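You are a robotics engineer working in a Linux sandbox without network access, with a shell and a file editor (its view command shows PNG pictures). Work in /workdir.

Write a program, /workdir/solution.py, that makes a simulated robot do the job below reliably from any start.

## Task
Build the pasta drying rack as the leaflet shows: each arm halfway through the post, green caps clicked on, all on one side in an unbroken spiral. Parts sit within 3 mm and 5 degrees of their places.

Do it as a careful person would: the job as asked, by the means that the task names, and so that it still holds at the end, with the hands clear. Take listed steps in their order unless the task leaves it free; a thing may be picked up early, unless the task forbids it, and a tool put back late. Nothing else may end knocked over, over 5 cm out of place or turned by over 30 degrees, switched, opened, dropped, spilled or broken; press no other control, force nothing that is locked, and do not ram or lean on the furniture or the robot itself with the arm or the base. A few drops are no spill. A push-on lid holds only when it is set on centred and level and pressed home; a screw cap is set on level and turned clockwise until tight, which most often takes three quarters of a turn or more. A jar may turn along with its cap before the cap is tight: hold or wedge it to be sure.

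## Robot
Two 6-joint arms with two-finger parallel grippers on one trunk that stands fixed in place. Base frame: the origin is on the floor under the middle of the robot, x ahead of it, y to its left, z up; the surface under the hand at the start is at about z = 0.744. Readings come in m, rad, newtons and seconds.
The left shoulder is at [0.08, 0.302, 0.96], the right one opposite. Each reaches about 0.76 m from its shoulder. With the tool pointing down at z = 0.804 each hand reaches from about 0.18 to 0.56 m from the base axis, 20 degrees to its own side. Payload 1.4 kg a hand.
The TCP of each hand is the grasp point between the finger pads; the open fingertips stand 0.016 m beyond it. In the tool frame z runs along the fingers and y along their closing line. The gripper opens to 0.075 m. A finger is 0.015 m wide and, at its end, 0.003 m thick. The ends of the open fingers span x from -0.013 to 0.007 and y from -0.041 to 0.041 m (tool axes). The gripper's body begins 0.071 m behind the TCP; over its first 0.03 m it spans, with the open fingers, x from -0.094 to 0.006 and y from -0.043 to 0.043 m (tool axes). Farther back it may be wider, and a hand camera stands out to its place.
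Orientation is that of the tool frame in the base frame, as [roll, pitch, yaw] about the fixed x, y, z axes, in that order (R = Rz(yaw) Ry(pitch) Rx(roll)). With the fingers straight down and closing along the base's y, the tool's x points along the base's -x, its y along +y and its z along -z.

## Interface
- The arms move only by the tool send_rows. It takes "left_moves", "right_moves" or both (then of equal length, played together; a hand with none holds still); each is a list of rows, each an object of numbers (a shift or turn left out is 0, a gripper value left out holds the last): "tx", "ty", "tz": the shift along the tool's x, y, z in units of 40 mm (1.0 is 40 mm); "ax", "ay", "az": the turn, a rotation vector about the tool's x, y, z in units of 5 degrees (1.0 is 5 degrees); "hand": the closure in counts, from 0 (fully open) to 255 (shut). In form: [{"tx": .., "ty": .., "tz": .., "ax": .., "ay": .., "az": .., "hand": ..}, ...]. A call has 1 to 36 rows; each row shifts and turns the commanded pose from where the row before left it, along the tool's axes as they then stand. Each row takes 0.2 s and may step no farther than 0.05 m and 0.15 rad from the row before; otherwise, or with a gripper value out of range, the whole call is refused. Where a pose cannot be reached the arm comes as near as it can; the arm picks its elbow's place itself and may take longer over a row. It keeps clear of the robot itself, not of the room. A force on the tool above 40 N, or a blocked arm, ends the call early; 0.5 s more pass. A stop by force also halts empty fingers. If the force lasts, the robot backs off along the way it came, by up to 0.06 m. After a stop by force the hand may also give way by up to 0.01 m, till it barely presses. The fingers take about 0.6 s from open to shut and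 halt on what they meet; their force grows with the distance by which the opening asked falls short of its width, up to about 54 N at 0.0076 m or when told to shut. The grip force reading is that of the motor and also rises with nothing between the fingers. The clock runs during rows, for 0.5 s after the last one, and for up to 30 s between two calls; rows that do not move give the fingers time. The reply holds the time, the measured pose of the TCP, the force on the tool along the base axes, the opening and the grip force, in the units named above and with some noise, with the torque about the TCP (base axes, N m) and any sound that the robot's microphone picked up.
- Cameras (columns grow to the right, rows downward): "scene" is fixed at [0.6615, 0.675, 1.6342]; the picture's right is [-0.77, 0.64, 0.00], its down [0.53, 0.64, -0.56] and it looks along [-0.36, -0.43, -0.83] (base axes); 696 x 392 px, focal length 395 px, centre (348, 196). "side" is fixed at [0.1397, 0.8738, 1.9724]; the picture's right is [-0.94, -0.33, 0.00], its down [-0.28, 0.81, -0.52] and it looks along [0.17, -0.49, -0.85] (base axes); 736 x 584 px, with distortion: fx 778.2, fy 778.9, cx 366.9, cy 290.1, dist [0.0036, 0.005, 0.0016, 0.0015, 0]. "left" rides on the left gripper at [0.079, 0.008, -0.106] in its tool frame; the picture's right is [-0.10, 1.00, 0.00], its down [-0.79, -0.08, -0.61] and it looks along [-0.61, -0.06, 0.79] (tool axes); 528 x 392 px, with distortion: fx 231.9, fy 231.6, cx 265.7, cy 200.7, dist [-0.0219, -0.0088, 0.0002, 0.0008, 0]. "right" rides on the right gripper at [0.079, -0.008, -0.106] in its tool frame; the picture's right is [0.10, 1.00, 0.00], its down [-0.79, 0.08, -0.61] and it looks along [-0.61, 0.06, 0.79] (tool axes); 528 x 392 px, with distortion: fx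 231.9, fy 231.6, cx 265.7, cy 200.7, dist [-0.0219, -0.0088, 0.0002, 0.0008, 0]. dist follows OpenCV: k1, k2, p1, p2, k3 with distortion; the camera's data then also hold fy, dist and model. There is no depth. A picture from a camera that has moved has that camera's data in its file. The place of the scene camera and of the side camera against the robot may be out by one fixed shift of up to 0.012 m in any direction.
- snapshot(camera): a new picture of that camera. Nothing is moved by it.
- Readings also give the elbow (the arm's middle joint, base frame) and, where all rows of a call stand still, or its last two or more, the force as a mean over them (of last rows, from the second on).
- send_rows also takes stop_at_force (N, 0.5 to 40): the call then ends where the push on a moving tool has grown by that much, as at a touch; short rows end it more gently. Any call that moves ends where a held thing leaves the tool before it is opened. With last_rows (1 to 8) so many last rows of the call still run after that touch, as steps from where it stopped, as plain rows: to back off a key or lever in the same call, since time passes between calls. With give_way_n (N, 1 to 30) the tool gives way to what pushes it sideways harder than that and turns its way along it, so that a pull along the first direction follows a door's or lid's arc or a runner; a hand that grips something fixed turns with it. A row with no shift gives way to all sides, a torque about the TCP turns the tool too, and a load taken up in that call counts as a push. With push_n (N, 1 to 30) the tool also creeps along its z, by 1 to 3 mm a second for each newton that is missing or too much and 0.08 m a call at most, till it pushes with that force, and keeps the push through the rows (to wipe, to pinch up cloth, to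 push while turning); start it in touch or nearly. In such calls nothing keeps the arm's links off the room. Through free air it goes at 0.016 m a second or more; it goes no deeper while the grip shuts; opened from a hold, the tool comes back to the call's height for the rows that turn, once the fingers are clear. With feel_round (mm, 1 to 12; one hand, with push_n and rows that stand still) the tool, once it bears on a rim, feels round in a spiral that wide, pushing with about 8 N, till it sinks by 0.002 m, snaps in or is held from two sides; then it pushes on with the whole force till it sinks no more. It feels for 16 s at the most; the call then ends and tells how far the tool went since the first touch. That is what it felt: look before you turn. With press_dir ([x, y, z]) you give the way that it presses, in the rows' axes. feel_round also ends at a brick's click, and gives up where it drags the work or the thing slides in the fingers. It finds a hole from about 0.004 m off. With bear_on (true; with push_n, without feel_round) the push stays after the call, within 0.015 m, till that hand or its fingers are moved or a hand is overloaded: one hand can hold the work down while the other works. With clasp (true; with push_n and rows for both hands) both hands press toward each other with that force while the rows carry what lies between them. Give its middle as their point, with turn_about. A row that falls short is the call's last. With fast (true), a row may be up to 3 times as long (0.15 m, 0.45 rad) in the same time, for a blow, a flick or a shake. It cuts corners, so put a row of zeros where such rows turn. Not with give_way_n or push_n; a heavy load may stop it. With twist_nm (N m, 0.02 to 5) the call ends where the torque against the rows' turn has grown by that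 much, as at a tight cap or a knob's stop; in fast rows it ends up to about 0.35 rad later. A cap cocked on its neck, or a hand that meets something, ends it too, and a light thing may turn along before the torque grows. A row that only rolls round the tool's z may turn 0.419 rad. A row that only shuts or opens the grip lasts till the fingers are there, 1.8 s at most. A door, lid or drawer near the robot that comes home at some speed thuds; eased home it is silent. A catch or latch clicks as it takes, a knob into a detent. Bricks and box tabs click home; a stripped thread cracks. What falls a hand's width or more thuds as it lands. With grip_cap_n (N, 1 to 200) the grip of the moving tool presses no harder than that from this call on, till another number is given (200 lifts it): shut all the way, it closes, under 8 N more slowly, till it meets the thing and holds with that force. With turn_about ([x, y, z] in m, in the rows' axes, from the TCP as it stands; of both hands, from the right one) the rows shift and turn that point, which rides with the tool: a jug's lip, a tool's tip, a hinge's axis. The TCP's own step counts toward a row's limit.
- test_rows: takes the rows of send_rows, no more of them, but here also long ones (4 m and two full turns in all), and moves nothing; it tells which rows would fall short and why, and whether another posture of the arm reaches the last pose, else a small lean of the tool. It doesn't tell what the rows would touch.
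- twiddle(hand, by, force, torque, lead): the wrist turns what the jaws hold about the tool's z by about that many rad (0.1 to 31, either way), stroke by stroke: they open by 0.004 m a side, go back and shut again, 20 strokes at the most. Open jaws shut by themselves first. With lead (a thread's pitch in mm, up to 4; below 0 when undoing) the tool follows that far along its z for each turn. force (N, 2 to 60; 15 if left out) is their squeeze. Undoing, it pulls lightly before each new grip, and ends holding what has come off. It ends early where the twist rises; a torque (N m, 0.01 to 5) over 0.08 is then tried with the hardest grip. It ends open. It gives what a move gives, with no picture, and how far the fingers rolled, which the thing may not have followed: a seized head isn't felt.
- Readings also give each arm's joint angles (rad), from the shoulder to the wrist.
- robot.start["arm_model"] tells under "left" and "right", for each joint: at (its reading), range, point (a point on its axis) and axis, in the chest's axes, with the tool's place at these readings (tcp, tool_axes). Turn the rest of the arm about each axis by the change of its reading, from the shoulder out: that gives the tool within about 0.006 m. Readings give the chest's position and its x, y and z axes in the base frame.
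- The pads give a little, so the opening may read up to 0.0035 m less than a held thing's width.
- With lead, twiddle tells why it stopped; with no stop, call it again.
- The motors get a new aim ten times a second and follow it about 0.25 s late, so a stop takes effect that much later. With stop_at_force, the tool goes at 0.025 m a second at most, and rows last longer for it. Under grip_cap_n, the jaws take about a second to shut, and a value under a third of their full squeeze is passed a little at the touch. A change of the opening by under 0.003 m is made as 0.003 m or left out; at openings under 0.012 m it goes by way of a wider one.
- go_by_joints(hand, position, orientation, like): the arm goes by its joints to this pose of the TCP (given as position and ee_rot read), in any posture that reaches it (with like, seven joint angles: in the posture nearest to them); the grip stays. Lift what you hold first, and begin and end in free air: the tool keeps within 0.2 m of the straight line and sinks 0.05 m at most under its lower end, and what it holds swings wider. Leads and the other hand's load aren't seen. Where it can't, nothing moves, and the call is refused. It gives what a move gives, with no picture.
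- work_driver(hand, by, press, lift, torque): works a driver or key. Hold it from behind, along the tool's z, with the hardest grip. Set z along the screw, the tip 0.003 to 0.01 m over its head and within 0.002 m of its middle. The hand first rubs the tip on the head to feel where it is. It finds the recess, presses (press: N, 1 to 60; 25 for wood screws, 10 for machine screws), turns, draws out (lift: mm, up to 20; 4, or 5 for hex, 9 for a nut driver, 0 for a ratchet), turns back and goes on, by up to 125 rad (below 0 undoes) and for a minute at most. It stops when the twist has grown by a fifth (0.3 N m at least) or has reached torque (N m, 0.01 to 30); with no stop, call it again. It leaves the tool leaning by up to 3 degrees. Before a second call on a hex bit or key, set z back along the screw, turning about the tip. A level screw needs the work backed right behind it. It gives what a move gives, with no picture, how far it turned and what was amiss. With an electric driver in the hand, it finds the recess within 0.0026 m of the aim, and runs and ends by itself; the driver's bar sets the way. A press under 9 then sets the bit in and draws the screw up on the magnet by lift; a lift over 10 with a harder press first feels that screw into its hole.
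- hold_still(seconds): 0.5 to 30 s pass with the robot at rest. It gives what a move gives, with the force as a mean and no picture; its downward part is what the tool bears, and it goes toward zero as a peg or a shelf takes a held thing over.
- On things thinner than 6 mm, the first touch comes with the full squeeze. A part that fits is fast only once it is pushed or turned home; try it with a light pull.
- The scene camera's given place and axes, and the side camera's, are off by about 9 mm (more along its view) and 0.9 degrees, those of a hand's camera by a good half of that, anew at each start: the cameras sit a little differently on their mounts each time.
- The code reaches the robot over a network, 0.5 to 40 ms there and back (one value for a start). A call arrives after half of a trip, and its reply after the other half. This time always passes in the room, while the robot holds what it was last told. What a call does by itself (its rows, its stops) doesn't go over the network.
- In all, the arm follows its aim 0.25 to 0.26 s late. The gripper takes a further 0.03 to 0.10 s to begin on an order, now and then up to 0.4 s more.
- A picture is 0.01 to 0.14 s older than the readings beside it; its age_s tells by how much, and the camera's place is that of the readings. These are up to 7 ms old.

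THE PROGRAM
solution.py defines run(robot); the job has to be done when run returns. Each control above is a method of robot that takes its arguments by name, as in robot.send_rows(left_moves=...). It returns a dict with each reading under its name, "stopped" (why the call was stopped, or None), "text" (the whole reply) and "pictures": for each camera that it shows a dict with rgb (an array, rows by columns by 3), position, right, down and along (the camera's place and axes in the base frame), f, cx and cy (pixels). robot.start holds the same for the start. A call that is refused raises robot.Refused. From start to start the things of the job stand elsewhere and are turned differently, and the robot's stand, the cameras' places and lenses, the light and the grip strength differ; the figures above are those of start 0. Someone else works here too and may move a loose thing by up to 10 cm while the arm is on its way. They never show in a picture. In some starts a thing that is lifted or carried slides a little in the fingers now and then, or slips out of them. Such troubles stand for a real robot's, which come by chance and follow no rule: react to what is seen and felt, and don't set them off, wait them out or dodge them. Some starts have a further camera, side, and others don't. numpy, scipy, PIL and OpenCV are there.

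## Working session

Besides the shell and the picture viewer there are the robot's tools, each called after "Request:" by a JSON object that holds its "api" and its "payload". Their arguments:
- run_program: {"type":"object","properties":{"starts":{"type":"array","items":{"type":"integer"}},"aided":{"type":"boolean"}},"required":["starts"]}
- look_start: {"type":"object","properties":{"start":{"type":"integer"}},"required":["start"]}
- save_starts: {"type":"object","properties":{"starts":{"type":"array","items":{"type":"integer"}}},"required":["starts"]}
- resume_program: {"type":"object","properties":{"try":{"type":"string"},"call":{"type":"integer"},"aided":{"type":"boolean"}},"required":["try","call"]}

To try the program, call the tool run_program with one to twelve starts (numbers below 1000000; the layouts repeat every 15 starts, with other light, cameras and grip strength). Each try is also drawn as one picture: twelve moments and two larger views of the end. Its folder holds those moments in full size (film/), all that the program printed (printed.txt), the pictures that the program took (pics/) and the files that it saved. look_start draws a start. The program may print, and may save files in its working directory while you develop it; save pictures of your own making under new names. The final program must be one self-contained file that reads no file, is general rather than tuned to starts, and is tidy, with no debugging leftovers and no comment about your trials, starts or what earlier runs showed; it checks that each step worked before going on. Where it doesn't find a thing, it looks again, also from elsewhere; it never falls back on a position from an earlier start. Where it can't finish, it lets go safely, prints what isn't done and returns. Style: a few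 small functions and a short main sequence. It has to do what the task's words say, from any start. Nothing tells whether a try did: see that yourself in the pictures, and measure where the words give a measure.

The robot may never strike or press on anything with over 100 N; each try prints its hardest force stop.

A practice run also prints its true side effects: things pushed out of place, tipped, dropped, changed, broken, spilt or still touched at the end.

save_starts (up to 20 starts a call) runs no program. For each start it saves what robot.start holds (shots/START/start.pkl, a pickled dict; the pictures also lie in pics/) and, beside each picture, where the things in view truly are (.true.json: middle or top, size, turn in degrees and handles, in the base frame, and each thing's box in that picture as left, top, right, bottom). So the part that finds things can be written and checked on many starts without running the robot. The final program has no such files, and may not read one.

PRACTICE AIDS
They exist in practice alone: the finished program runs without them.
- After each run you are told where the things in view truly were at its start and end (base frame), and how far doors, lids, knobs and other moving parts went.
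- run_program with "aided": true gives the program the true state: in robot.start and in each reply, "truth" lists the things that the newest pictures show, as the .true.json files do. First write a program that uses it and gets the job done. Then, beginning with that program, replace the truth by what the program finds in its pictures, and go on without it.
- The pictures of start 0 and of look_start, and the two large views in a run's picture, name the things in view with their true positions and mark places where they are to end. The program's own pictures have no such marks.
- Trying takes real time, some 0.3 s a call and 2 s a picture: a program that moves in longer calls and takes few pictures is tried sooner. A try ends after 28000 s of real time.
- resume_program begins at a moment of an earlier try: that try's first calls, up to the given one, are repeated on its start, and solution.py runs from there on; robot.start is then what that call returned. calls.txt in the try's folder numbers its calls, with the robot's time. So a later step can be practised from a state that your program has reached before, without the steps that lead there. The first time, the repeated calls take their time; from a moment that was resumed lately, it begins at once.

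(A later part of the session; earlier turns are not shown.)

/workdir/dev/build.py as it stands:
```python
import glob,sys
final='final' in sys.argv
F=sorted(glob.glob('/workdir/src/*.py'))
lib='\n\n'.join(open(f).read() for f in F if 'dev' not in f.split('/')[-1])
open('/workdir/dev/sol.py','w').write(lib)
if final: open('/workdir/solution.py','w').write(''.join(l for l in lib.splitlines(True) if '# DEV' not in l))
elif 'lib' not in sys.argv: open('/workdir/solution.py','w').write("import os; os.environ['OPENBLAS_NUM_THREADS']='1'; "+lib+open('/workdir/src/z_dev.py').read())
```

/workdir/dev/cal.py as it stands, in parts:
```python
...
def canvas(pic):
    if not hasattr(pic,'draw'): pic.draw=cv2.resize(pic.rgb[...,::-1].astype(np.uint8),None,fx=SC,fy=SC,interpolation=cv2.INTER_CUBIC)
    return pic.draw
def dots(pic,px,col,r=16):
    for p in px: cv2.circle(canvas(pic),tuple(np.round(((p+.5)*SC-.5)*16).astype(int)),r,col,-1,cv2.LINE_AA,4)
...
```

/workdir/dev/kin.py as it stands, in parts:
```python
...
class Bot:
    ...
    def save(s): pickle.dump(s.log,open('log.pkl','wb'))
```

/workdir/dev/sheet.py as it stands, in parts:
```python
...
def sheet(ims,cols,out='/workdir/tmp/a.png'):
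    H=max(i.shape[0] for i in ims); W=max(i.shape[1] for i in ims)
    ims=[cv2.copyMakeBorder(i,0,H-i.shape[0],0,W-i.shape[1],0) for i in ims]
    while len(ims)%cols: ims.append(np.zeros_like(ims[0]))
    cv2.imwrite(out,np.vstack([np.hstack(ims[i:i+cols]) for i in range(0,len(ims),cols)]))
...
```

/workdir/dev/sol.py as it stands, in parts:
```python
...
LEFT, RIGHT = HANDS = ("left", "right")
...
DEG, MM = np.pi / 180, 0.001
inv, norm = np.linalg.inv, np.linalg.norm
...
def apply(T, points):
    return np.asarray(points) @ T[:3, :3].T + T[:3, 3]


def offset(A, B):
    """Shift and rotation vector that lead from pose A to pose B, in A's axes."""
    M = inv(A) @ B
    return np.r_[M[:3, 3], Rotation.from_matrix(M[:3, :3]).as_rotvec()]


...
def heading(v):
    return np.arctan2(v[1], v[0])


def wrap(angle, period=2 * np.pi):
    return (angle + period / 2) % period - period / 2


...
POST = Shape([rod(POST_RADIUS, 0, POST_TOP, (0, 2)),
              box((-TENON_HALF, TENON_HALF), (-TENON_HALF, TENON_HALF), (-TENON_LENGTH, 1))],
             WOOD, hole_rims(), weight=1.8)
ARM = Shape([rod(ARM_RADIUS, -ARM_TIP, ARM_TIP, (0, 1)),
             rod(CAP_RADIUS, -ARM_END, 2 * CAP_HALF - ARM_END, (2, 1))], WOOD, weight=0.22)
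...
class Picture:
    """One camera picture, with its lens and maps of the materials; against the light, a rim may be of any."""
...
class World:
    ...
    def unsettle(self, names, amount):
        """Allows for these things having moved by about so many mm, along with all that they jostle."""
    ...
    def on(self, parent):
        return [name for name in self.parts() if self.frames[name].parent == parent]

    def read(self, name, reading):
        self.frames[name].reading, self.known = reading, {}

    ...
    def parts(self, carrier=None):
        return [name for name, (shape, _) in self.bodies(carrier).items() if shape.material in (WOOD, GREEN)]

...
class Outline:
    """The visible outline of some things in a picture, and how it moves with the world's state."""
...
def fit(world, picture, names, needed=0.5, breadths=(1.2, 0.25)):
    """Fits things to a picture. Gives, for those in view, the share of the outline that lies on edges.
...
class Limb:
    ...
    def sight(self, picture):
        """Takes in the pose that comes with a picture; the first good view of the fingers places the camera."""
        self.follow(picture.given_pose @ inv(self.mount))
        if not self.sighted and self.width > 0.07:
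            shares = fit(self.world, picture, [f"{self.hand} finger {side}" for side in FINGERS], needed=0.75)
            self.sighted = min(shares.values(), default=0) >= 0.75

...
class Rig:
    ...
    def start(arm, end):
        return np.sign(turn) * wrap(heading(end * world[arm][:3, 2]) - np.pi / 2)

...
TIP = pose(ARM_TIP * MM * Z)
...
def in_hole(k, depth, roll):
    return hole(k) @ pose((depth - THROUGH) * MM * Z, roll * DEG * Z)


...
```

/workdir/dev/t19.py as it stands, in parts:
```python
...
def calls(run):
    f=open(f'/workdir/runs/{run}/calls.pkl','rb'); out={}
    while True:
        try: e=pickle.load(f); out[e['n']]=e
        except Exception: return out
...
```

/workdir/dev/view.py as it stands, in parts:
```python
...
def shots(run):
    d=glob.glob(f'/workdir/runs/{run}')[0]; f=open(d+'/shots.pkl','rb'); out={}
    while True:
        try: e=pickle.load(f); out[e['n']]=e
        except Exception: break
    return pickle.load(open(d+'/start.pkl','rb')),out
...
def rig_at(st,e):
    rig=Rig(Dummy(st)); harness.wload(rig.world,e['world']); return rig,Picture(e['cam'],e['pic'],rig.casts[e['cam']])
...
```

View /workdir/tmp/a.png

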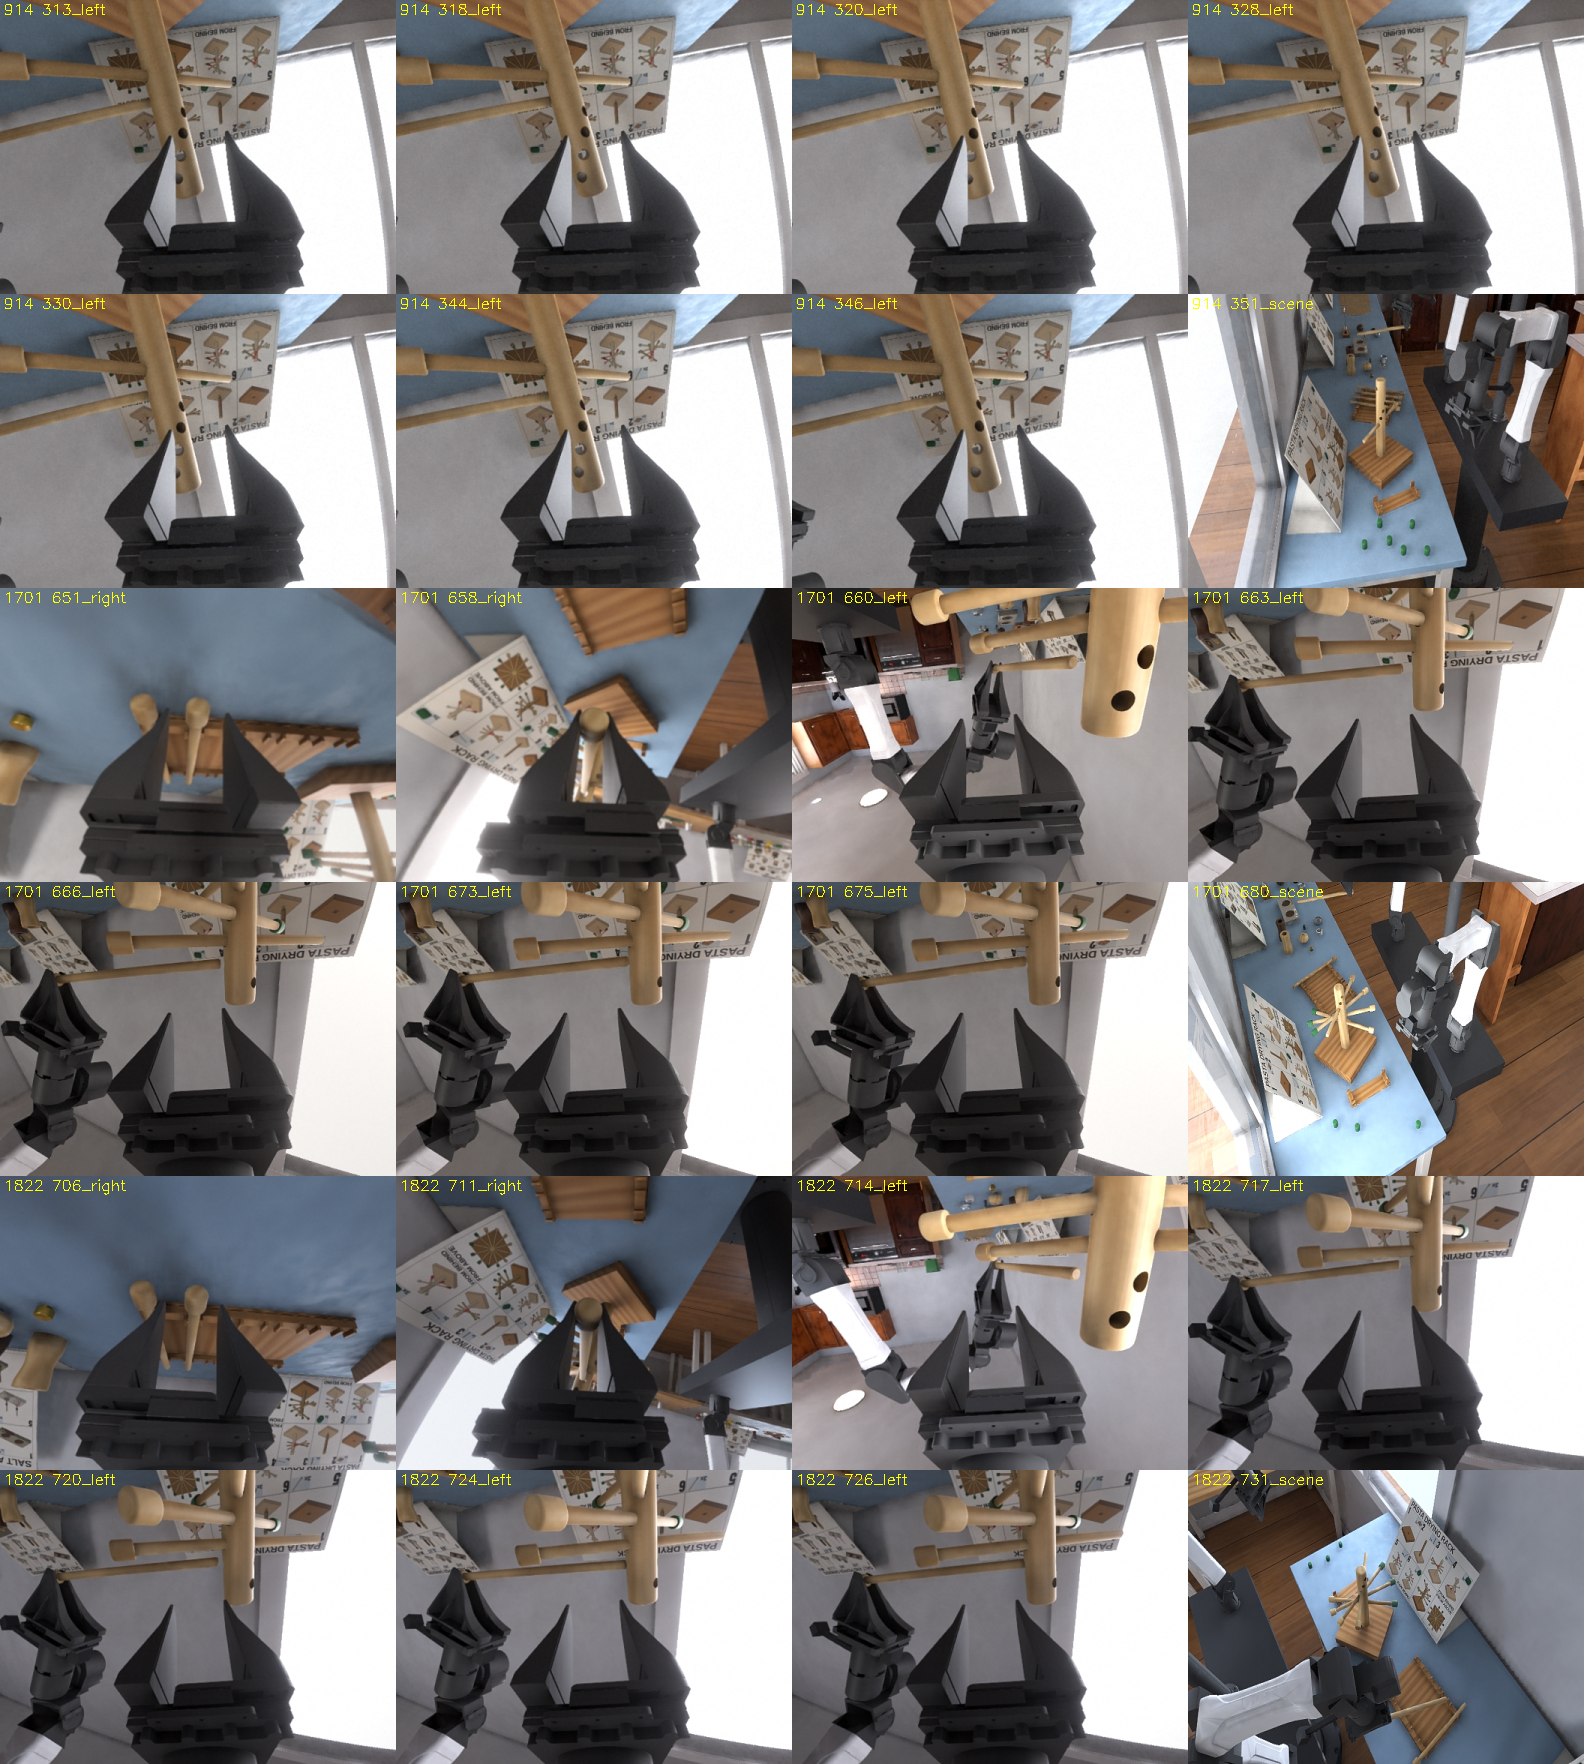

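```bash
cd /workdir/dev && grep -h SETBACK ../runs/03[01]_*/out.txt | cut -c1-70 | sed -E 's/[0-9]//g' | sort | uniq -c | sort -rn; cat > t70.py <<'E'
"""lateral error of the tip estimate against truth during threading"""
from view import *
import sol,re
sol.TRACE=lambda *a:None
np.set_printoptions(precision=1,suppress=True,linewidth=200)
def true_tip(w,arm,th,k):
    A=[t for t in th if t['name'].endswith('arm')]; P=[t for t in th if t['name'].endswith('post')]
    if not A or not P: return None
    c=apply(w[arm],ARM.centre); a=min(A,key=lambda t:norm(c-t['centre']))
    if norm(c-a['centre'])>.04: return None
    return c-a['centre']-(apply(w['post'],POST.centre)-P[0]['centre']), wrap(2*(heading(w[arm][:3,2])-(a['yaw']+90)*DEG))/2, wrap(4*(heading(w['post'][:3,0])-P[0]['yaw']*DEG))/4
rows=[]
for d in sorted(glob.glob('/workdir/runs/'+sys.argv[1])):
    run=d.split('/')[-1]; st,S=shots(run); L=open(d+'/out.txt').read().split('\n'); k=None; sees=[]; n=0
    for l in L:
        if l.startswith('ARM'): k=int(l.split()[1]); n=0; sees=[]; first=None
        m=re.match(r'   see#(\d+)',l)
        if m: sees.append(int(m[1]))
        if l.startswith('   dab') and k is not None:
            n+=1
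            if n==1: first=sees[-2]
        if l.startswith('  thread') and n and k is not None:
            out=[]
            for c in (first,sees[-1]):
                rig,p=rig_at(st,S[c]); w=rig.world; arm=w.on(RIGHT)[0]
                if c!=first: w.unsettle(['post',arm],2)
                fit(w,p,w.parts()); t=true_tip(w,arm,S[c]['truth'],k)
                if t is None: out+=[np.nan]*4; continue
                side=np.cross(Z,w[arm][:3,2]); out+=[t[0]@side/MM,t[1]/DEG,(t[0]@side+t[1]*.136)/MM,t[2]/DEG]
            rows.append([int(run.split('start')[1]),k,first,n,*out]); k=None
rows=np.array(rows); np.save('../tmp/t70_'+sys.argv[1][:3],rows)
for r in rows:
    if abs(r[6])>3 or r[3]>1: print(r)
print(np.nanmean(rows[:,4:],0),np.nanstd(rows[:,4:],0))
E
export OPENBLAS_NUM_THREADS=1; python3 t70.py "030_*" > ../tmp/o1 2>&1 & python3 t70.py "031_*" > ../tmp/o2 2>&1; wait; cat ../tmp/o1 ../tmp/o2
```

```text
     19 SETBACK Setback('arm  did not show where expected') ['true_up', 'meas
      5 SETBACK Setback('arm  slipped out of the right hand') ['mount_arm', '
      3 SETBACK Setback('cap  has moved') ['mount_cap', 'pick', 'take_hold']
      3 SETBACK Setback('cap  did not show where expected') ['mount_cap', 'pi
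      2 SETBACK Setback('base did not show where expected') ['mount_post', 'se
      2 SETBACK Setback('arm  has moved') ['true_up', 'centre_arm', 'hold_end
      2 SETBACK NoWay('no way to take over arm ') ['mount_arm', 'regrip_arm',
      1 SETBACK Setback('post slipped out of the left hand') ['mount_post', 't
      1 SETBACK Setback('arm  is stuck in the post') ['mount_first_arm', 'mou
      1 SETBACK Setback('an arm was stopped on its way') ['slide_rack', 'glide
[620.    0.  164.    4.    2.8  -8.2 -16.6  -0.5   0.3  -6.  -13.9  -1.1]
[628.    0.  126.    3.    1.4   0.2   2.    0.1   0.5   0.3   1.1   0.5]
[628.    3.  571.    1.   -0.8  -1.1  -3.5  -0.1   0.6   0.8   2.4   0.5]
[704.    0.  127.    2.   -0.3  -0.8  -2.1   0.2   0.2  -1.4  -3.    0.4]
[704.    5.  631.    1.    3.9  -0.    3.8   0.1   2.1  -0.9   0.1  -0. ]
[705.    1.  173.    2.   -0.1  -0.2  -0.6  -0.3  -0.7  -0.5  -1.8  -0.4]
[705.    2.  218.    1.    1.5   0.7   3.2  -0.3   1.6  -1.2  -1.2  -0.6]
[706.    0.   74.    2.   -1.8  -1.3  -5.   -0.4   1.1   0.9   3.3  -1.3]
[706.    2.  162.    2.    6.6   0.    6.6  -0.1   1.2  -1.   -1.1  -0.4]
[ 0.6 -0.1  0.3  0.1  0.6 -0.9 -1.5 -0.2] [1.3 1.1 2.6 0.8 0.9 1.1 2.5 1.2]
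[814.    1.  297.    2.    0.6   0.4   1.5  -0.9  -0.2   0.2   0.3  -1.8]
[815.    0.  172.    1.    0.6   1.1   3.2  -0.    0.   -1.7  -4.1  -1. ]
[816.    0.  188.    1.    0.1   1.6   3.8   0.6   0.2  -3.8  -8.8  -1. ]
[816.    2.  295.    2.   -0.5   0.2  -0.   -0.9  -1.   -1.4  -4.3  -1.7]
[817.    3.  512.    2.   -3.2  -1.3  -6.4   1.4   0.8  -0.4  -0.2   0.2]
[819.    0.  136.    1.   -0.5   1.6   3.2  -1.3   0.3  -2.6  -5.7  -1.3]
[819.    4.  587.    2.    0.5   0.5   1.6   1.7  -1.7  -0.6  -3.1   1.2]
[824.    3.  577.    2.    0.2  -0.3  -0.4  -0.4   0.3   0.    0.4  -0.7]
[838.    4.  794.    1.    0.4   4.8  11.8  -0.5  -0.5 -10.7 -25.9  -1.3]
[ 0.4  0.2  0.8  0.1  0.3 -1.2 -2.5 -0.3] [1.  0.7 2.  0.9 0.9 1.6 3.9 1.1]
```

```bash
cd /workdir && diff <(grep -v "# DEV" runs/031_start812/solution.py) solution.py | grep -v '^---' | cut -c1-140 | head -40; for d in runs/032_*; do echo -n "$d: "; ls $d/pics | grep scene.png | sort -n | sed 's/_scene.png//' | tr '\n' ' '; echo; done; python3 - <<'E'
import glob,re,numpy as np
v=[]
for f in sorted(glob.glob('/workdir/runs/03[01]_*/out.txt')):
    n=0
    for l in open(f):
        if l.startswith('ARM'): n=1
        if l.startswith('  thread') and n==2: v.append(int(l.split()[1])); n=0
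        if l.startswith('   dab') and n: n=2
        if l.startswith('STEP'): n=0
print(np.unique(np.array(v)-31+151,return_counts=True))
E
```

```text
1c1
< import os; os.environ['OPENBLAS_NUM_THREADS']='1'; """Builds the pasta drying rack: post into the base, six arms through the post, a cap o
> """Builds the pasta drying rack: post into the base, six arms through the post, a cap on each."""
1613a1614
>             rig.doubtful.add(name)
2574,2576c2575,2576
< def measure_arms(rig):
<     """Looks the rack over from both sides and places each arm along its hole by the mean of these views."""
<     world, readings = rig.world, {arm: [] for arm in ARMS}
> def rack_pictures(rig):
>     """Pictures of both tiers of the rack from both sides, and one from above."""
2582,2587c2582,2583
<                 world.unsettle([rig.threaded[k] for k in tier], 2)
<                 picture = rig.check(hand, [])
<                 for arm in ARMS:
<                     share, seen = slid_to_fit(world, picture, arm, 5)
<                     if share >= 0.5:
<                         readings[arm].append((off_centre(seen, arm), seen.doubt(arm)[2] ** -2))
>                 rig.world.unsettle([rig.threaded[k] for k in tier], 2)
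>                 yield rig.check(hand, [])
2589,2592c2585,2597
<     for arm in ARMS:
<         if not readings[arm]:
<             rig.doubtful.add(arm)
<             raise Setback(arm + " did not show with its cap")
>     yield rig.check("scene", [])
> 
> 
> def measure_arms(rig):
>     """Places the arms along their holes by the mean of several views; gives those that showed in more than one."""
>     world, readings = rig.world, {arm: [] for arm in ARMS}
>     for picture in rack_pictures(rig):
>         for arm in ARMS:
>             share, seen = slid_to_fit(world, picture, arm, 5)
>             if share >= 0.5:
>                 readings[arm].append((off_centre(seen, arm), seen.doubt(arm)[2] ** -2))
>     measured = [arm for arm in ARMS if len(readings[arm]) > 1]
>     for arm in measured:
2594a2600
>     return measured
runs/032_start900: 000 006 829 873 901 
runs/032_start901: 000 006 773 805 
runs/032_start902: 000 006 967 1031 
runs/032_start903: 000 006 153 165 941 1002 
runs/032_start904: 000 006 819 823 899 960 
runs/032_start905: 000 006 162 981 994 1008 1056 1084 
runs/032_start906: 000 006 924 974 
runs/032_start907: 000 006 698 878 922 
runs/032_start908: 000 006 898 964 
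runs/032_start910: 000 006 891 941 
runs/032_start911: 000 006 385 928 973 
runs/032_start913: 000 006 181 228 239 1159 1194 
(array([25, 26, 27, 28, 29, 30]), array([ 2,  9, 43, 62, 25,  3]))
```

```bash
cd /workdir && cat > dev/callof.py <<'E'
import sys,glob,os
run=sys.argv[1]; L=[l.split() for l in open(f'/workdir/runs/{run}/calls.txt')]
snaps=[l for l in L if l[3]=='snapshot']; P=sorted((int(os.path.basename(f).split('_')[0]),os.path.basename(f)) for f in glob.glob(f'/workdir/runs/{run}/pics/*.png') if not os.path.basename(f).startswith('000'))
print(run,len(snaps),len(P),[(p[1],s[0],s[1]) for p,s in zip(P,snaps) if int(sys.argv[2])<=p[0]<=int(sys.argv[3])])
E
python3 dev/callof.py 033_start1217 177 208; python3 dev/callof.py 033_start914 300 351; python3 dev/callof.py 033_start1701 658 680; python3 dev/callof.py 033_start1822 711 731
cat > solution.py <<'E'
def run(robot):
    for camera in ("scene", "right", "left"):
        r = robot.snapshot(camera=camera)
    print({k: v for k, v in robot.start.items() if k.startswith("right_") or k == "stopped"})
    print([(t["name"][-4:], t["centre"], t["yaw"], t["tilt"]) for t in r["truth"] if t["name"][-4:] in ("post", " arm")])
E
```

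```text
033_start1217 337 337 [('177_right.png', '149', '220.5'), ('179_left.png', '151', '225.5'), ('184_left.png', '155', '236.7'), ('187_left.png', '158', '238.4'), ('193_left.png', '164', '243.6'), ('195_left.png', '166', '245.2'), ('204_left.png', '174', '252.0'), ('206_left.png', '176', '254.0'), ('208_left.png', '178', '256.2')]
033_start914 301 301 [('303_left.png', '266', '345.0'), ('305_left.png', '268', '346.5'), ('311_left.png', '273', '351.2'), ('313_left.png', '275', '352.5'), ('318_left.png', '280', '357.2'), ('320_left.png', '282', '358.5'), ('328_left.png', '290', '365.4'), ('330_left.png', '292', '366.7'), ('344_left.png', '305', '377.3'), ('346_left.png', '307', '379.1'), ('351_scene.png', '312', '388.8')]
033_start1701 261 261 [('658_right.png', '604', '825.7'), ('660_left.png', '606', '831.8'), ('663_left.png', '609', '836.6'), ('666_left.png', '612', '838.3'), ('673_left.png', '619', '844.1'), ('675_left.png', '621', '846.0'), ('680_scene.png', '626', '855.9')]
033_start1822 293 293 [('711_right.png', '657', '861.6'), ('714_left.png', '659', '866.9'), ('717_left.png', '662', '871.2'), ('720_left.png', '665', '873.1'), ('724_left.png', '669', '876.9'), ('726_left.png', '671', '878.9'), ('731_scene.png', '676', '889.2')]
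```

Request:
{"api": "resume_program", "payload": {"try": "033_start1217", "call": 166, "aided": true}}

```text
start 1217: the program ran to its end; ended at 245 s after 3 calls; force stops 0; side effects: rack arm3 is still touched; picture: runs/034_start1217/film.png
truly, at the start (base frame, m): drying rack base middle [0.566, 0.045, 0.763], turned 1.0 degrees; drying rack post middle [0.525, 0.253, 0.778], turned -86.0 degrees; drying rack arm middle [0.602, -0.121, 0.765], turned -81.0 degrees; drying rack arm middle [0.609, -0.166, 0.765], turned -81.0 degrees; drying rack arm middle [0.616, -0.209, 0.765], turned -81.0 degrees; drying rack arm middle [0.624, -0.254, 0.765], turned -81.0 degrees; drying rack arm middle [0.631, -0.298, 0.765], turned -81.0 degrees; drying rack arm middle [0.638, -0.342, 0.765], turned -81.0 degrees; arm end cap middle [0.458, 0.428, 0.756], turned -79.0 degrees; arm end cap middle [0.626, 0.328, 0.756], turned -48.0 degrees; arm end cap middle [0.426, 0.088, 0.756], turned -4.0 degrees; arm end cap middle [0.562, 0.329, 0.756], turned -153.0 degrees; arm end cap middle [0.597, 0.189, 0.756], turned 119.0 degrees; arm end cap middle [0.447, 0.181, 0.756], turned 39.0 degrees; white burr ring middle [0.5, -0.636, 0.754], turned -86.0 degrees; brass grinder nut middle [0.573, -0.536, 0.753], turned -86.0 degrees
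truly, at the end (base frame, m): drying rack base middle [0.514, 0.037, 0.763], turned 2.0 degrees; drying rack post middle [0.514, 0.037, 0.901], turned -88.0 degrees; drying rack arm middle [0.6, -0.092, 0.762], turned 116.0 degrees; drying rack arm middle [0.609, -0.165, 0.765], turned -80.0 degrees; drying rack arm middle [0.574, -0.106, 0.905], turned 24.0 degrees; drying rack arm middle [0.624, -0.254, 0.765], turned -81.0 degrees; drying rack arm middle [0.631, -0.298, 0.765], turned -81.0 degrees; drying rack arm middle [0.638, -0.342, 0.765], turned -81.0 degrees; arm end cap middle [0.458, 0.428, 0.756], turned -79.0 degrees; arm end cap middle [0.626, 0.328, 0.756], turned -48.0 degrees; arm end cap middle [0.517, 0.42, 0.756], turned 41.0 degrees; arm end cap middle [0.562, 0.329, 0.756], turned -153.0 degrees; arm end cap middle [0.477, 0.32, 0.756], turned 131.0 degrees; arm end cap middle [0.515, 0.359, 0.756], turned 70.0 degrees; dowel rest middle [0.624, -0.231, 0.755], turned -81.0 degrees; post rest middle [0.535, 0.253, 0.761], turned -86.0 degrees
{'stopped': None, 'right_position': [0.6128, -0.2244, 0.9127], 'right_ee_rot': [-2.053, 0.16, -0.869], 'right_ft_force': [-2.5, -0.8, -0.4], 'right_torque': [-0.01, -0.04, -0.04], 'right_grip_width': 0.0188, 'right_grip_force': 57.5, 'right_joint angles': [0.01, 0.539, 0.0, 1.897, -0.243, 0.899, -1.812], 'right_elbow': [0.2159, -0.2978, 1.187]}
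[('post', [0.514, 0.037, 0.901], -88.0, 0), (' arm', [0.6, -0.092, 0.762], 116.0, 95), (' arm', [0.609, -0.165, 0.765], -80.0, 90), (' arm', [0.574, -0.106, 0.905], 24.0, 92), (' arm', [0.624, -0.254, 0.765], -81.0, 90), (' arm', [0.631, -0.298, 0.765], -81.0, 90), (' arm', [0.638, -0.342, 0.765], -81.0, 90)]
```

Request:
{"api": "resume_program", "payload": {"try": "033_start914", "call": 307, "aided": true}}

```text
start 914: the program ran to its end; ended at 379 s after 3 calls; force stops 0; side effects: rack arm2 is still touched; picture: runs/035_start914/film.png
truly, at the start (base frame, m): drying rack base middle [0.509, 0.012, 0.761], turned -94.0 degrees; drying rack post middle [0.451, 0.206, 0.776], turned -76.0 degrees; drying rack arm middle [0.49, -0.25, 0.763], turned -113.0 degrees; drying rack arm middle [0.473, -0.291, 0.763], turned -113.0 degrees; drying rack arm middle [0.456, -0.332, 0.763], turned -113.0 degrees; drying rack arm middle [0.438, -0.374, 0.763], turned -113.0 degrees; drying rack arm middle [0.42, -0.415, 0.763], turned -113.0 degrees; drying rack arm middle [0.403, -0.456, 0.763], turned -113.0 degrees; arm end cap middle [0.33, -0.058, 0.754], turned 8.0 degrees; arm end cap middle [0.43, 0.315, 0.754], turned 139.0 degrees; arm end cap middle [0.352, 0.115, 0.754], turned -133.0 degrees; arm end cap middle [0.608, 0.353, 0.754], turned -179.0 degrees; arm end cap middle [0.404, 0.413, 0.754], turned 47.0 degrees; arm end cap middle [0.544, 0.29, 0.754], turned 110.0 degrees; dowel rest middle [0.45, -0.354, 0.753], turned -113.0 degrees; post rest middle [0.461, 0.207, 0.759], turned -76.0 degrees
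truly, at the end (base frame, m): drying rack base middle [0.488, 0.01, 0.761], turned -144.0 degrees; drying rack post middle [0.487, 0.015, 0.9], turned -144.0 degrees; drying rack arm middle [0.484, 0.012, 0.901], turned -41.0 degrees; drying rack arm middle [0.475, -0.118, 0.929], turned -15.0 degrees; drying rack arm middle [0.456, -0.332, 0.763], turned -113.0 degrees; drying rack arm middle [0.438, -0.374, 0.763], turned -113.0 degrees; drying rack arm middle [0.42, -0.415, 0.763], turned -113.0 degrees; drying rack arm middle [0.403, -0.456, 0.763], turned -113.0 degrees; arm end cap middle [0.482, 0.396, 0.754], turned 76.0 degrees; arm end cap middle [0.43, 0.315, 0.754], turned 139.0 degrees; arm end cap middle [0.522, 0.356, 0.754], turned -86.0 degrees; arm end cap middle [0.608, 0.353, 0.754], turned -179.0 degrees; arm end cap middle [0.404, 0.413, 0.754], turned 47.0 degrees; arm end cap middle [0.544, 0.29, 0.754], turned 110.0 degrees; dowel rest middle [0.45, -0.355, 0.753], turned -113.0 degrees; post rest middle [0.461, 0.207, 0.759], turned -76.0 degrees
{'stopped': None, 'right_position': [0.4428, -0.234, 0.9403], 'right_ee_rot': [-2.802, 0.388, -1.658], 'right_ft_force': [-1.1, -0.8, -1.0], 'right_torque': [-0.06, -0.02, -0.15], 'right_grip_width': 0.0185, 'right_grip_force': 56.9, 'right_joint angles': [0.159, 0.12, 0.0, 1.902, 0.677, 1.304, -1.197], 'right_elbow': [0.111, -0.2921, 1.222]}
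[('post', [0.487, 0.015, 0.9], -144.0, 2), (' arm', [0.484, 0.012, 0.901], -41.0, 90), (' arm', [0.475, -0.118, 0.929], -15.0, 92), (' arm', [0.456, -0.332, 0.763], -113.0, 90), (' arm', [0.438, -0.374, 0.763], -113.0, 90), (' arm', [0.42, -0.415, 0.763], -113.0, 90), (' arm', [0.403, -0.456, 0.763], -113.0, 90)]
```

Request:
{"api": "resume_program", "payload": {"try": "033_start1701", "call": 621, "aided": true}}

```text
start 1701: the program ran to its end; ended at 846 s after 3 calls; force stops 0; side effects: rack arm5 is still touched; picture: runs/036_start1701/film.png
truly, at the start (base frame, m): drying rack base middle [0.465, 0.083, 0.755], turned -172.0 degrees; drying rack post middle [0.424, 0.243, 0.77], turned -84.0 degrees; drying rack arm middle [0.434, -0.168, 0.757], turned -71.0 degrees; drying rack arm middle [0.448, -0.211, 0.757], turned -71.0 degrees; drying rack arm middle [0.463, -0.252, 0.757], turned -71.0 degrees; drying rack arm middle [0.478, -0.296, 0.757], turned -71.0 degrees; drying rack arm middle [0.492, -0.337, 0.757], turned -71.0 degrees; drying rack arm middle [0.507, -0.38, 0.757], turned -71.0 degrees; arm end cap middle [0.599, 0.125, 0.748], turned -176.0 degrees; arm end cap middle [0.298, 0.436, 0.748], turned 150.0 degrees; arm end cap middle [0.599, 0.308, 0.748], turned -11.0 degrees; arm end cap middle [0.456, 0.313, 0.748], turned 57.0 degrees; arm end cap middle [0.308, -0.012, 0.748], turned -134.0 degrees; arm end cap middle [0.395, 0.432, 0.748], turned -15.0 degrees; dowel rest middle [0.474, -0.273, 0.747], turned -71.0 degrees; post rest middle [0.433, 0.244, 0.753], turned -84.0 degrees
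truly, at the end (base frame, m): drying rack base middle [0.473, 0.056, 0.755], turned 36.0 degrees; drying rack post middle [0.475, 0.064, 0.894], turned 126.0 degrees; drying rack arm middle [0.472, 0.067, 0.895], turned -131.0 degrees; drying rack arm middle [0.471, 0.066, 0.919], turned -98.0 degrees; drying rack arm middle [0.472, 0.066, 0.943], turned -67.0 degrees; drying rack arm middle [0.473, 0.065, 0.967], turned -40.0 degrees; drying rack arm middle [0.449, -0.084, 0.994], turned -9.0 degrees; drying rack arm middle [0.507, -0.38, 0.757], turned -71.0 degrees; arm end cap middle [0.574, -0.02, 0.898], turned 53.0 degrees; arm end cap middle [0.298, 0.436, 0.748], turned 150.0 degrees; arm end cap middle [0.599, 0.308, 0.748], turned -11.0 degrees; arm end cap middle [0.597, 0.111, 0.939], turned -79.0 degrees; arm end cap middle [0.522, 0.354, 0.748], turned -66.0 degrees; arm end cap middle [0.603, 0.048, 0.918], turned -98.0 degrees; dowel rest middle [0.474, -0.272, 0.747], turned -71.0 degrees; post rest middle [0.433, 0.244, 0.753], turned -84.0 degrees
{'stopped': None, 'right_position': [0.4302, -0.2013, 0.9994], 'right_ee_rot': [-2.882, 0.324, -1.642], 'right_ft_force': [-7.5, -5.6, -3.7], 'right_torque': [0.19, -0.09, 0.12], 'right_grip_width': 0.0187, 'right_grip_force': 57.9, 'right_joint angles': [0.276, 0.157, 0.0, 1.597, 1.025, 1.367, -1.143], 'right_elbow': [0.119, -0.283, 1.2211]}
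[('post', [0.475, 0.064, 0.894], 126.0, 3), (' arm', [0.472, 0.067, 0.895], -131.0, 88), (' arm', [0.471, 0.066, 0.919], -98.0, 90), (' arm', [0.472, 0.066, 0.943], -67.0, 92), (' arm', [0.473, 0.065, 0.967], -40.0, 91), (' arm', [0.449, -0.084, 0.994], -9.0, 92), (' arm', [0.507, -0.38, 0.757], -71.0, 90)]
```

```bash
cd /workdir && echo "LAST=7" > dev/cfg.py && python3 dev/build.py && tail -3 solution.py; rm -f runs/02[0-7]_*/shots.pkl; du -sh runs
```

```text
    clear_hands(rig)
import sys; sys.path.insert(0, '/workdir/dev')
import harness; harness.install(globals())
19G	runs
```

Request:
{"api": "run_program", "payload": {"starts": [1217,914], "aided": true}}

```text
start 1217: the program ran to its end; ended at 329 s after 251 calls; force stops 0; side effects: none; picture: runs/037_start1217/film.png
truly, at the start (base frame, m): drying rack base middle [0.566, 0.045, 0.763], turned 1.0 degrees; drying rack post middle [0.525, 0.253, 0.778], turned -86.0 degrees; drying rack arm middle [0.602, -0.121, 0.765], turned -81.0 degrees; drying rack arm middle [0.609, -0.166, 0.765], turned -81.0 degrees; drying rack arm middle [0.616, -0.209, 0.765], turned -81.0 degrees; drying rack arm middle [0.624, -0.254, 0.765], turned -81.0 degrees; drying rack arm middle [0.631, -0.298, 0.765], turned -81.0 degrees; drying rack arm middle [0.638, -0.342, 0.765], turned -81.0 degrees; arm end cap middle [0.458, 0.428, 0.756], turned -79.0 degrees; arm end cap middle [0.626, 0.328, 0.756], turned -48.0 degrees; arm end cap middle [0.426, 0.088, 0.756], turned -4.0 degrees; arm end cap middle [0.562, 0.329, 0.756], turned -153.0 degrees; arm end cap middle [0.597, 0.189, 0.756], turned 119.0 degrees; arm end cap middle [0.447, 0.181, 0.756], turned 39.0 degrees; white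 burr ring middle [0.5, -0.636, 0.754], turned -86.0 degrees; brass grinder nut middle [0.573, -0.536, 0.753], turned -86.0 degrees
truly, at the end (base frame, m): drying rack base middle [0.51, 0.035, 0.763], turned -52.0 degrees; drying rack post middle [0.509, 0.035, 0.901], turned -143.0 degrees; drying rack arm middle [0.508, 0.034, 0.902], turned -38.0 degrees; drying rack arm middle [0.508, 0.028, 0.926], turned -8.0 degrees; drying rack arm middle [0.616, -0.209, 0.765], turned -81.0 degrees; drying rack arm middle [0.624, -0.254, 0.765], turned -81.0 degrees; drying rack arm middle [0.631, -0.298, 0.765], turned -81.0 degrees; drying rack arm middle [0.638, -0.342, 0.765], turned -81.0 degrees; arm end cap middle [0.458, 0.428, 0.756], turned -79.0 degrees; arm end cap middle [0.626, 0.328, 0.756], turned -48.0 degrees; arm end cap middle [0.516, 0.419, 0.756], turned 41.0 degrees; arm end cap middle [0.562, 0.329, 0.756], turned -153.0 degrees; arm end cap middle [0.475, 0.321, 0.756], turned 131.0 degrees; arm end cap middle [0.434, 0.381, 0.756], turned 76.0 degrees; dowel rest middle [0.624, -0.231, 0.755], turned -81.0 degrees; post rest middle [0.535, 0.253, 0.761], turned -86.0 degrees
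END

start 914: the program ran to its end; ended at 306 s after 229 calls; force stops 0; side effects: none; picture: runs/037_start914/film.png
truly, at the start (base frame, m): drying rack base middle [0.509, 0.012, 0.761], turned -94.0 degrees; drying rack post middle [0.451, 0.206, 0.776], turned -76.0 degrees; drying rack arm middle [0.49, -0.25, 0.763], turned -113.0 degrees; drying rack arm middle [0.473, -0.291, 0.763], turned -113.0 degrees; drying rack arm middle [0.456, -0.332, 0.763], turned -113.0 degrees; drying rack arm middle [0.438, -0.374, 0.763], turned -113.0 degrees; drying rack arm middle [0.42, -0.415, 0.763], turned -113.0 degrees; drying rack arm middle [0.403, -0.456, 0.763], turned -113.0 degrees; arm end cap middle [0.33, -0.058, 0.754], turned 8.0 degrees; arm end cap middle [0.43, 0.315, 0.754], turned 139.0 degrees; arm end cap middle [0.352, 0.115, 0.754], turned -133.0 degrees; arm end cap middle [0.608, 0.353, 0.754], turned -179.0 degrees; arm end cap middle [0.404, 0.413, 0.754], turned 47.0 degrees; arm end cap middle [0.544, 0.29, 0.754], turned 110.0 degrees; dowel rest middle [0.45, -0.354, 0.753], turned -113.0 degrees; post rest middle [0.461, 0.207, 0.759], turned -76.0 degrees
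truly, at the end (base frame, m): drying rack base middle [0.491, 0.014, 0.761], turned -141.0 degrees; drying rack post middle [0.491, 0.014, 0.899], turned -142.0 degrees; drying rack arm middle [0.488, 0.011, 0.9], turned -41.0 degrees; drying rack arm middle [0.49, 0.01, 0.924], turned -8.0 degrees; drying rack arm middle [0.456, -0.331, 0.763], turned -113.0 degrees; drying rack arm middle [0.438, -0.373, 0.763], turned -113.0 degrees; drying rack arm middle [0.42, -0.414, 0.763], turned -113.0 degrees; drying rack arm middle [0.403, -0.456, 0.763], turned -113.0 degrees; arm end cap middle [0.482, 0.396, 0.754], turned 76.0 degrees; arm end cap middle [0.43, 0.315, 0.754], turned 139.0 degrees; arm end cap middle [0.521, 0.356, 0.754], turned -86.0 degrees; arm end cap middle [0.608, 0.353, 0.754], turned -179.0 degrees; arm end cap middle [0.404, 0.413, 0.754], turned 47.0 degrees; arm end cap middle [0.544, 0.29, 0.754], turned 110.0 degrees; dowel rest middle [0.45, -0.354, 0.753], turned -113.0 degrees; drying rack leaflet middle [0.746, 0.066, 0.875], turned -98.0 degrees
END
```

```bash
cd /workdir && sed -n '/^class Limb/,$p' src/d_armmodel.py | sed -n 1,62p; ls runs/033_start914/pics | grep png | sort -n | awk -F_ '$1>=175 && $1<=305' | sed 's/.png//' | tr '\n' ' '; grep -n "ARM\|dab\|see#" runs/037_start1217/out.txt | sed -n '/ARM 0/,/dab/p' | cut -c1-150;  grep -n "ARM\|dab\|see#" runs/037_start914/out.txt | sed -n '/ARM 1/,/dab/p' | tail -8 | cut -c1-150
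```

```text
class Limb:
    """One robot arm in the world: its motors' angles, bent by sag, backlash and the estimated errors."""

    def __init__(self, world, hand, reading, camera_pose):
        self.world, self.hand, self.aim, self.aim_known = world, hand, reading, False
        self.q, self.slack, self.width = joints(FOOT[hand], reading), 0.0, 0.075
        self.wanted, self.lead, self.trim = self.q, np.zeros(6), np.zeros(6)
        self.push, self.refuge, self.shut, self.sighted = TOUCHING, None, False, False
        self.mount = inv(reading) @ camera_pose
        self.links = [f"{hand} link {i}" for i in range(6)]
        world.put(hand + " foot", None, FOOT[hand], spread((8, 8, 5), (0.4, 1.4, 0.3)))
        for i, parent in enumerate([hand + " foot"] + self.links[:-1]):
            world.put(self.links[i], parent, pose(), spread(0, JOINT_AXIS[i] * JOINT_DOUBT[i]), LINKS[i])
        world.put(hand, self.links[-1], TCP, shape=PALM)
        world.put(hand + " camera", hand, self.mount, spread((4, 4, 8), 0.4), CAMERA)
        for side, shape in FINGERS.items():
            world.put(f"{hand} finger {side}", hand, pose(), shape=shape)
        self.follow(reading)
        world.constrain(hand, None, reading, spread(6, 5), reading)

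    def follow(self, reading):
        """Takes in a new reading of the tool's pose; the farther the arm went, the less its fine error holds."""
        q = joints(FOOT[self.hand], reading)
        self.slack = np.clip(self.slack - 0.5 * (q[0] - self.q[0]), -BACKLASH, BACKLASH)
        for name, at, axis, angle in zip(self.links, JOINT_AT, JOINT_AXIS, q + sag(q) + self.slack * np.eye(6)[0]):
            self.world.read(name, pose(at, axis * angle))
        open_fingers(self.world, self.hand, self.width)
        moved = min(np.abs(q - self.q).max() / (8 * DEG), 1)
        if moved == 1:
            self.world.put(self.hand, self.links[-1], TCP)
        self.world.loosen(self.hand, spread(0.3, 0.08) * np.sqrt(moved))
        self.world.loosen(self.hand, spread(0, 0.06 * Z) * moved**0.25, about=FOOT[self.hand])
        self.q = q

    def sight(self, picture):
        """Takes in the pose that comes with a picture; the first good view of the fingers places the camera."""
        self.follow(picture.given_pose @ inv(self.mount))
        if not self.sighted and self.width > 0.07:
            shares = fit(self.world, picture, [f"{self.hand} finger {side}" for side in FINGERS], needed=0.75)
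            self.sighted = min(shares.values(), default=0) >= 0.75

    def offsets(self):
        return np.array([cv2.Rodrigues(self.world.frames[name].local[:3, :3])[0][:, 0] @ axis
                         for name, axis in zip(self.links, JOINT_AXIS)])

    def angles(self, T):
        """The motors' angles that truly bring the tool to this pose."""
        q = joints(self.world[self.hand + " foot"], T @ inv(self.world.frames[self.hand].local) @ TCP)
        return q - self.offsets() - sag(q)

    def poses(self, q):
        """The true poses of links and tool at these angles of the motors."""
        return link_poses(self.world[self.hand + " foot"], q + self.offsets() + sag(q))

    def nearest(self, T):
        """Angles within the joints' range that bring the tool to a pose, or nearly."""
        q = self.angles(T)
        if leeway(q) > 0:
            return q
        best = least_squares(lambda q: offset(T, self.poses(q)[-1]) / spread(12, 6),
                             np.clip(q, JOINT_MIN + 0.01, JOINT_MAX - 0.01), bounds=(JOINT_MIN, JOINT_MAX), max_nfev=30)
        if norm(best.fun) > 1:
175_left 185_scene 186_side 187_left 188_right 189_scene 190_right 191_left 192_side 195_left 197_left 203_right 205_right 214_left 226_left 233_left 244_left 247_left 252_right 254_right 261_right 263_left 267_left 270_left 277_left 279_left 286_left 289_left 295_left 297_left 303_left 305_left 194:ARM 0 108
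199:   see#119 right b:91 p:100 | b[3,-1,0]y3t0 p[3,-1,1]y-87t0
201:   see#121 right b:75 p:100 | b[3,-1,-1]y3t0 p[3,-1,1]y-87t0
208:   see#126 right b:90 p:100 a0:92 | b[3,-1,-1]y3t0 p[3,-1,1]y-87t0 a0[4,-2,-2]
210:   see#128 left  b:100 p:96 a0:98 | b[2,0,-1]y3t0 p[2,0,1]y-87t0 a0[1,-2,0]
213:   see#131 left  b:100 p:76 a0:98 | b[2,0,0]y3t0 p[2,-1,2]y-87t0 a0[1,-1,1]
216:   see#134 left  b:100 p:79 a0:95 | b[2,-1,0]y3t0 p[3,-1,2]y-87t0 a0[1,-1,1]
222:   see#138 left  b:100 p:84 a0:98 | b[2,-1,0]y3t0 p[3,-1,2]y-86t0 a0[2,-1,0]
223:   dab [ 0.1 -0.5 -3. ] [ 0.2 -0.5  3.2] [-2.1  0.1 12.5] [-0.4 -0.4 12.3 -0.4 -0.6 -0.3]
243:ARM 0 107
245:ARM 1 137
252:   see#156 left  b:98 p:95 a0:86 | b[2,-2,0]y3t0 p[4,-4,1]y-86t0
254:   see#158 left  b:99 p:96 a0:92 | b[3,-2,0]y3t0 p[4,-4,1]y-86t0
260:   see#163 right b:100 p:79 c3:0 a0:90 | b[2,0,0]y3t0 p[1,-2,1]y-86t0
262:   see#165 right b:100 p:82 a0:83 | b[2,0,0]y3t0 p[1,-2,1]y-86t0
273:   see#173 left  b:100 p:95 a0:91 | b[0,1,0]y-52t0 p[2,-1,1]y-144t0
295:   see#184 left  b:100 p:94 a0:87 | b[1,1,0]y-52t0 p[2,-1,1]y-143t1 a0[0,-2,0]
317:   see#195 left  b:100 p:95 a0:88 | b[1,1,0]y-52t0 p[3,-1,1]y-143t1 a0[1,-3,0]
339:   see#206 left  b:98 p:96 a0:84 | b[1,1,0]y-52t0 p[4,-1,1]y-143t1 a0[1,-4,0]
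348:   see#210 left  b:100 p:95 a0:86 | b[1,1,0]y-52t0 p[3,-1,1]y-143t1 a0[2,-2,0]
352:   see#213 left  b:100 p:94 a0:86 | b[1,1,0]y-52t0 p[3,-1,1]y-143t0
360:   see#218 right b:80 p:99 a0:83 | b[2,1,0]y-52t0 p[3,0,1]y-143t0
362:   see#220 right b:75 p:100 | b[2,1,-1]y-52t0 p[3,0,1]y-143t0
371:   see#226 right b:100 a0:89 a1:93 | b[2,1,-1]y-52t0 a1[0,-2,-1]
373:   see#228 left  p:94 a0:89 a1:89 | p[3,0,1]y-143t0 a1[2,-2,0]
376:   see#231 left  p:84 a0:92 a1:89 | p[2,0,1]y-143t0 a1[1,-2,0]
379:   see#234 left  p:88 a0:96 a1:93 | p[2,0,2]y-143t0 a1[1,-1,0]
383:   see#237 left  p:88 a0:95 a1:92 | p[1,0,2]y-143t0 a1[2,-1,0]
384:   dab [ 0.1  0.6 -3.8] [ 1.1 -0.   3.9] [-0.1 -0.2 12.5] [-0.4 -0.8 12.3 -0.5 -0.1 -0.7]
311:   see#192 right b:53 a0:91 | b[-2,2,0]y-141t0
313:   see#194 right b:57 | b[-2,2,0]y-141t0
324:   see#201 right b:91 a0:100 a1:93 | b[-2,2,0]y-141t0 a1[-4,1,-7]
326:   see#203 left  p:77 a0:93 a1:17 | p[-2,2,2]y-142t0 a1[-3,1,-7]
329:   see#206 left  p:83 a0:85 a1:100 | p[-2,2,2]y-142t0 a1[-2,2,1]
332:   see#209 left  p:81 a0:84 a1:100 | p[-2,2,2]y-142t0 a1[-2,1,1]
342:   see#215 left  p:82 a0:89 a1:98 | p[-2,2,2]y-142t0 a1[-2,0,1]
343:   dab [-0.7  0.5 -2.5] [-0.5  0.6  3.1] [-1.1  0.9 12.4] [-0.7  0.9 11.5 -0.4 -0.3 -0. ]
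```

```bash
cd /workdir/dev && cat > t71.py <<'E'
"""replay the failed run's threading pictures on the calibrated world of a dev run"""
from view import *
import json
np.set_printoptions(precision=1,suppress=True,linewidth=200)
def load(run,name):
    d=json.load(open(f'/workdir/runs/{run}/pics/{name}.json')); d['rgb']=cv2.imread(f'/workdir/runs/{run}/pics/{name}.png')[...,::-1]; return d
def pic(rig,run,name):
    cam=name.split('_')[1]; p=Picture(cam,load(run,name),rig.casts[cam])
    if cam in HANDS: rig.limbs[cam].sighted=True; rig.limbs[cam].sight(p)
    return p
if __name__=='__main__':
  ims=[]
  for dev,n,run,names,k in [('037_start1217',126,'033_start1217',['177_right','179_left','184_left'],0),('037_start914',201,'033_start914',['261_right','263_left'],1)]:
    st,S=shots(dev); rig,_=rig_at(st,S[n]); w=rig.world; arm=w.on(RIGHT)[0]; rig.limbs[RIGHT].width=.0188; rig.limbs[LEFT].width=.068 if k==0 else .044
    w.unsettle(['post'],3)
    for name in names:
        p=pic(rig,run,name); w.unsettle([arm],3.5 if 'right' in name else .2)
        q=Picture(p.camera[:-7],load(run,name)); dots(q,Outline(w,q,w.parts()).pixels,(0,255,255)); ims.append(cv2.resize(canvas(q),None,fx=.5,fy=.5,interpolation=cv2.INTER_AREA))
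        print(name,{a:round(b,2) for a,b in fit(w,p,['base','post',arm]+w.on('post')).items()},offset(w['post']@in_hole(k,0,0)@TIP,w[arm]@TIP)[:3]/MM)
        ims.append(cv2.resize(canvas(p),None,fx=.5,fy=.5,interpolation=cv2.INTER_AREA))
  sheet([ims[i] for i in (2,3,8,9)],2)
E
python3 t71.py
```

```text
   right b:76 p:100 a0:90
177_right {'base': np.float64(0.76), 'post': np.float64(1.0), 'arm 0': np.float64(0.9)} [  4.6  -4.4 -25.8]
   left  b:96 p:99 a0:100
179_left {'base': np.float64(0.96), 'post': np.float64(0.99), 'arm 0': np.float64(1.0)} [  0.6  -1.6 -25.9]
   left  b:75 p:73 a0:91
184_left {'base': np.float64(0.75), 'post': np.float64(0.73), 'arm 0': np.float64(0.91)} [  1.3  -2.  -25.9]
   right b:96 p:58 a1:92
261_right {'base': np.float64(0.96), 'post': np.float64(0.58), 'arm 1': np.float64(0.92)} [ 13.3  -1.7 -27.4]
   left  p:74 a1:93 a0:95
263_left {'post': np.float64(0.74), 'arm 1': np.float64(0.93), 'arm 0': np.float64(0.95)} [  0.2   0.2 -23.8]
```

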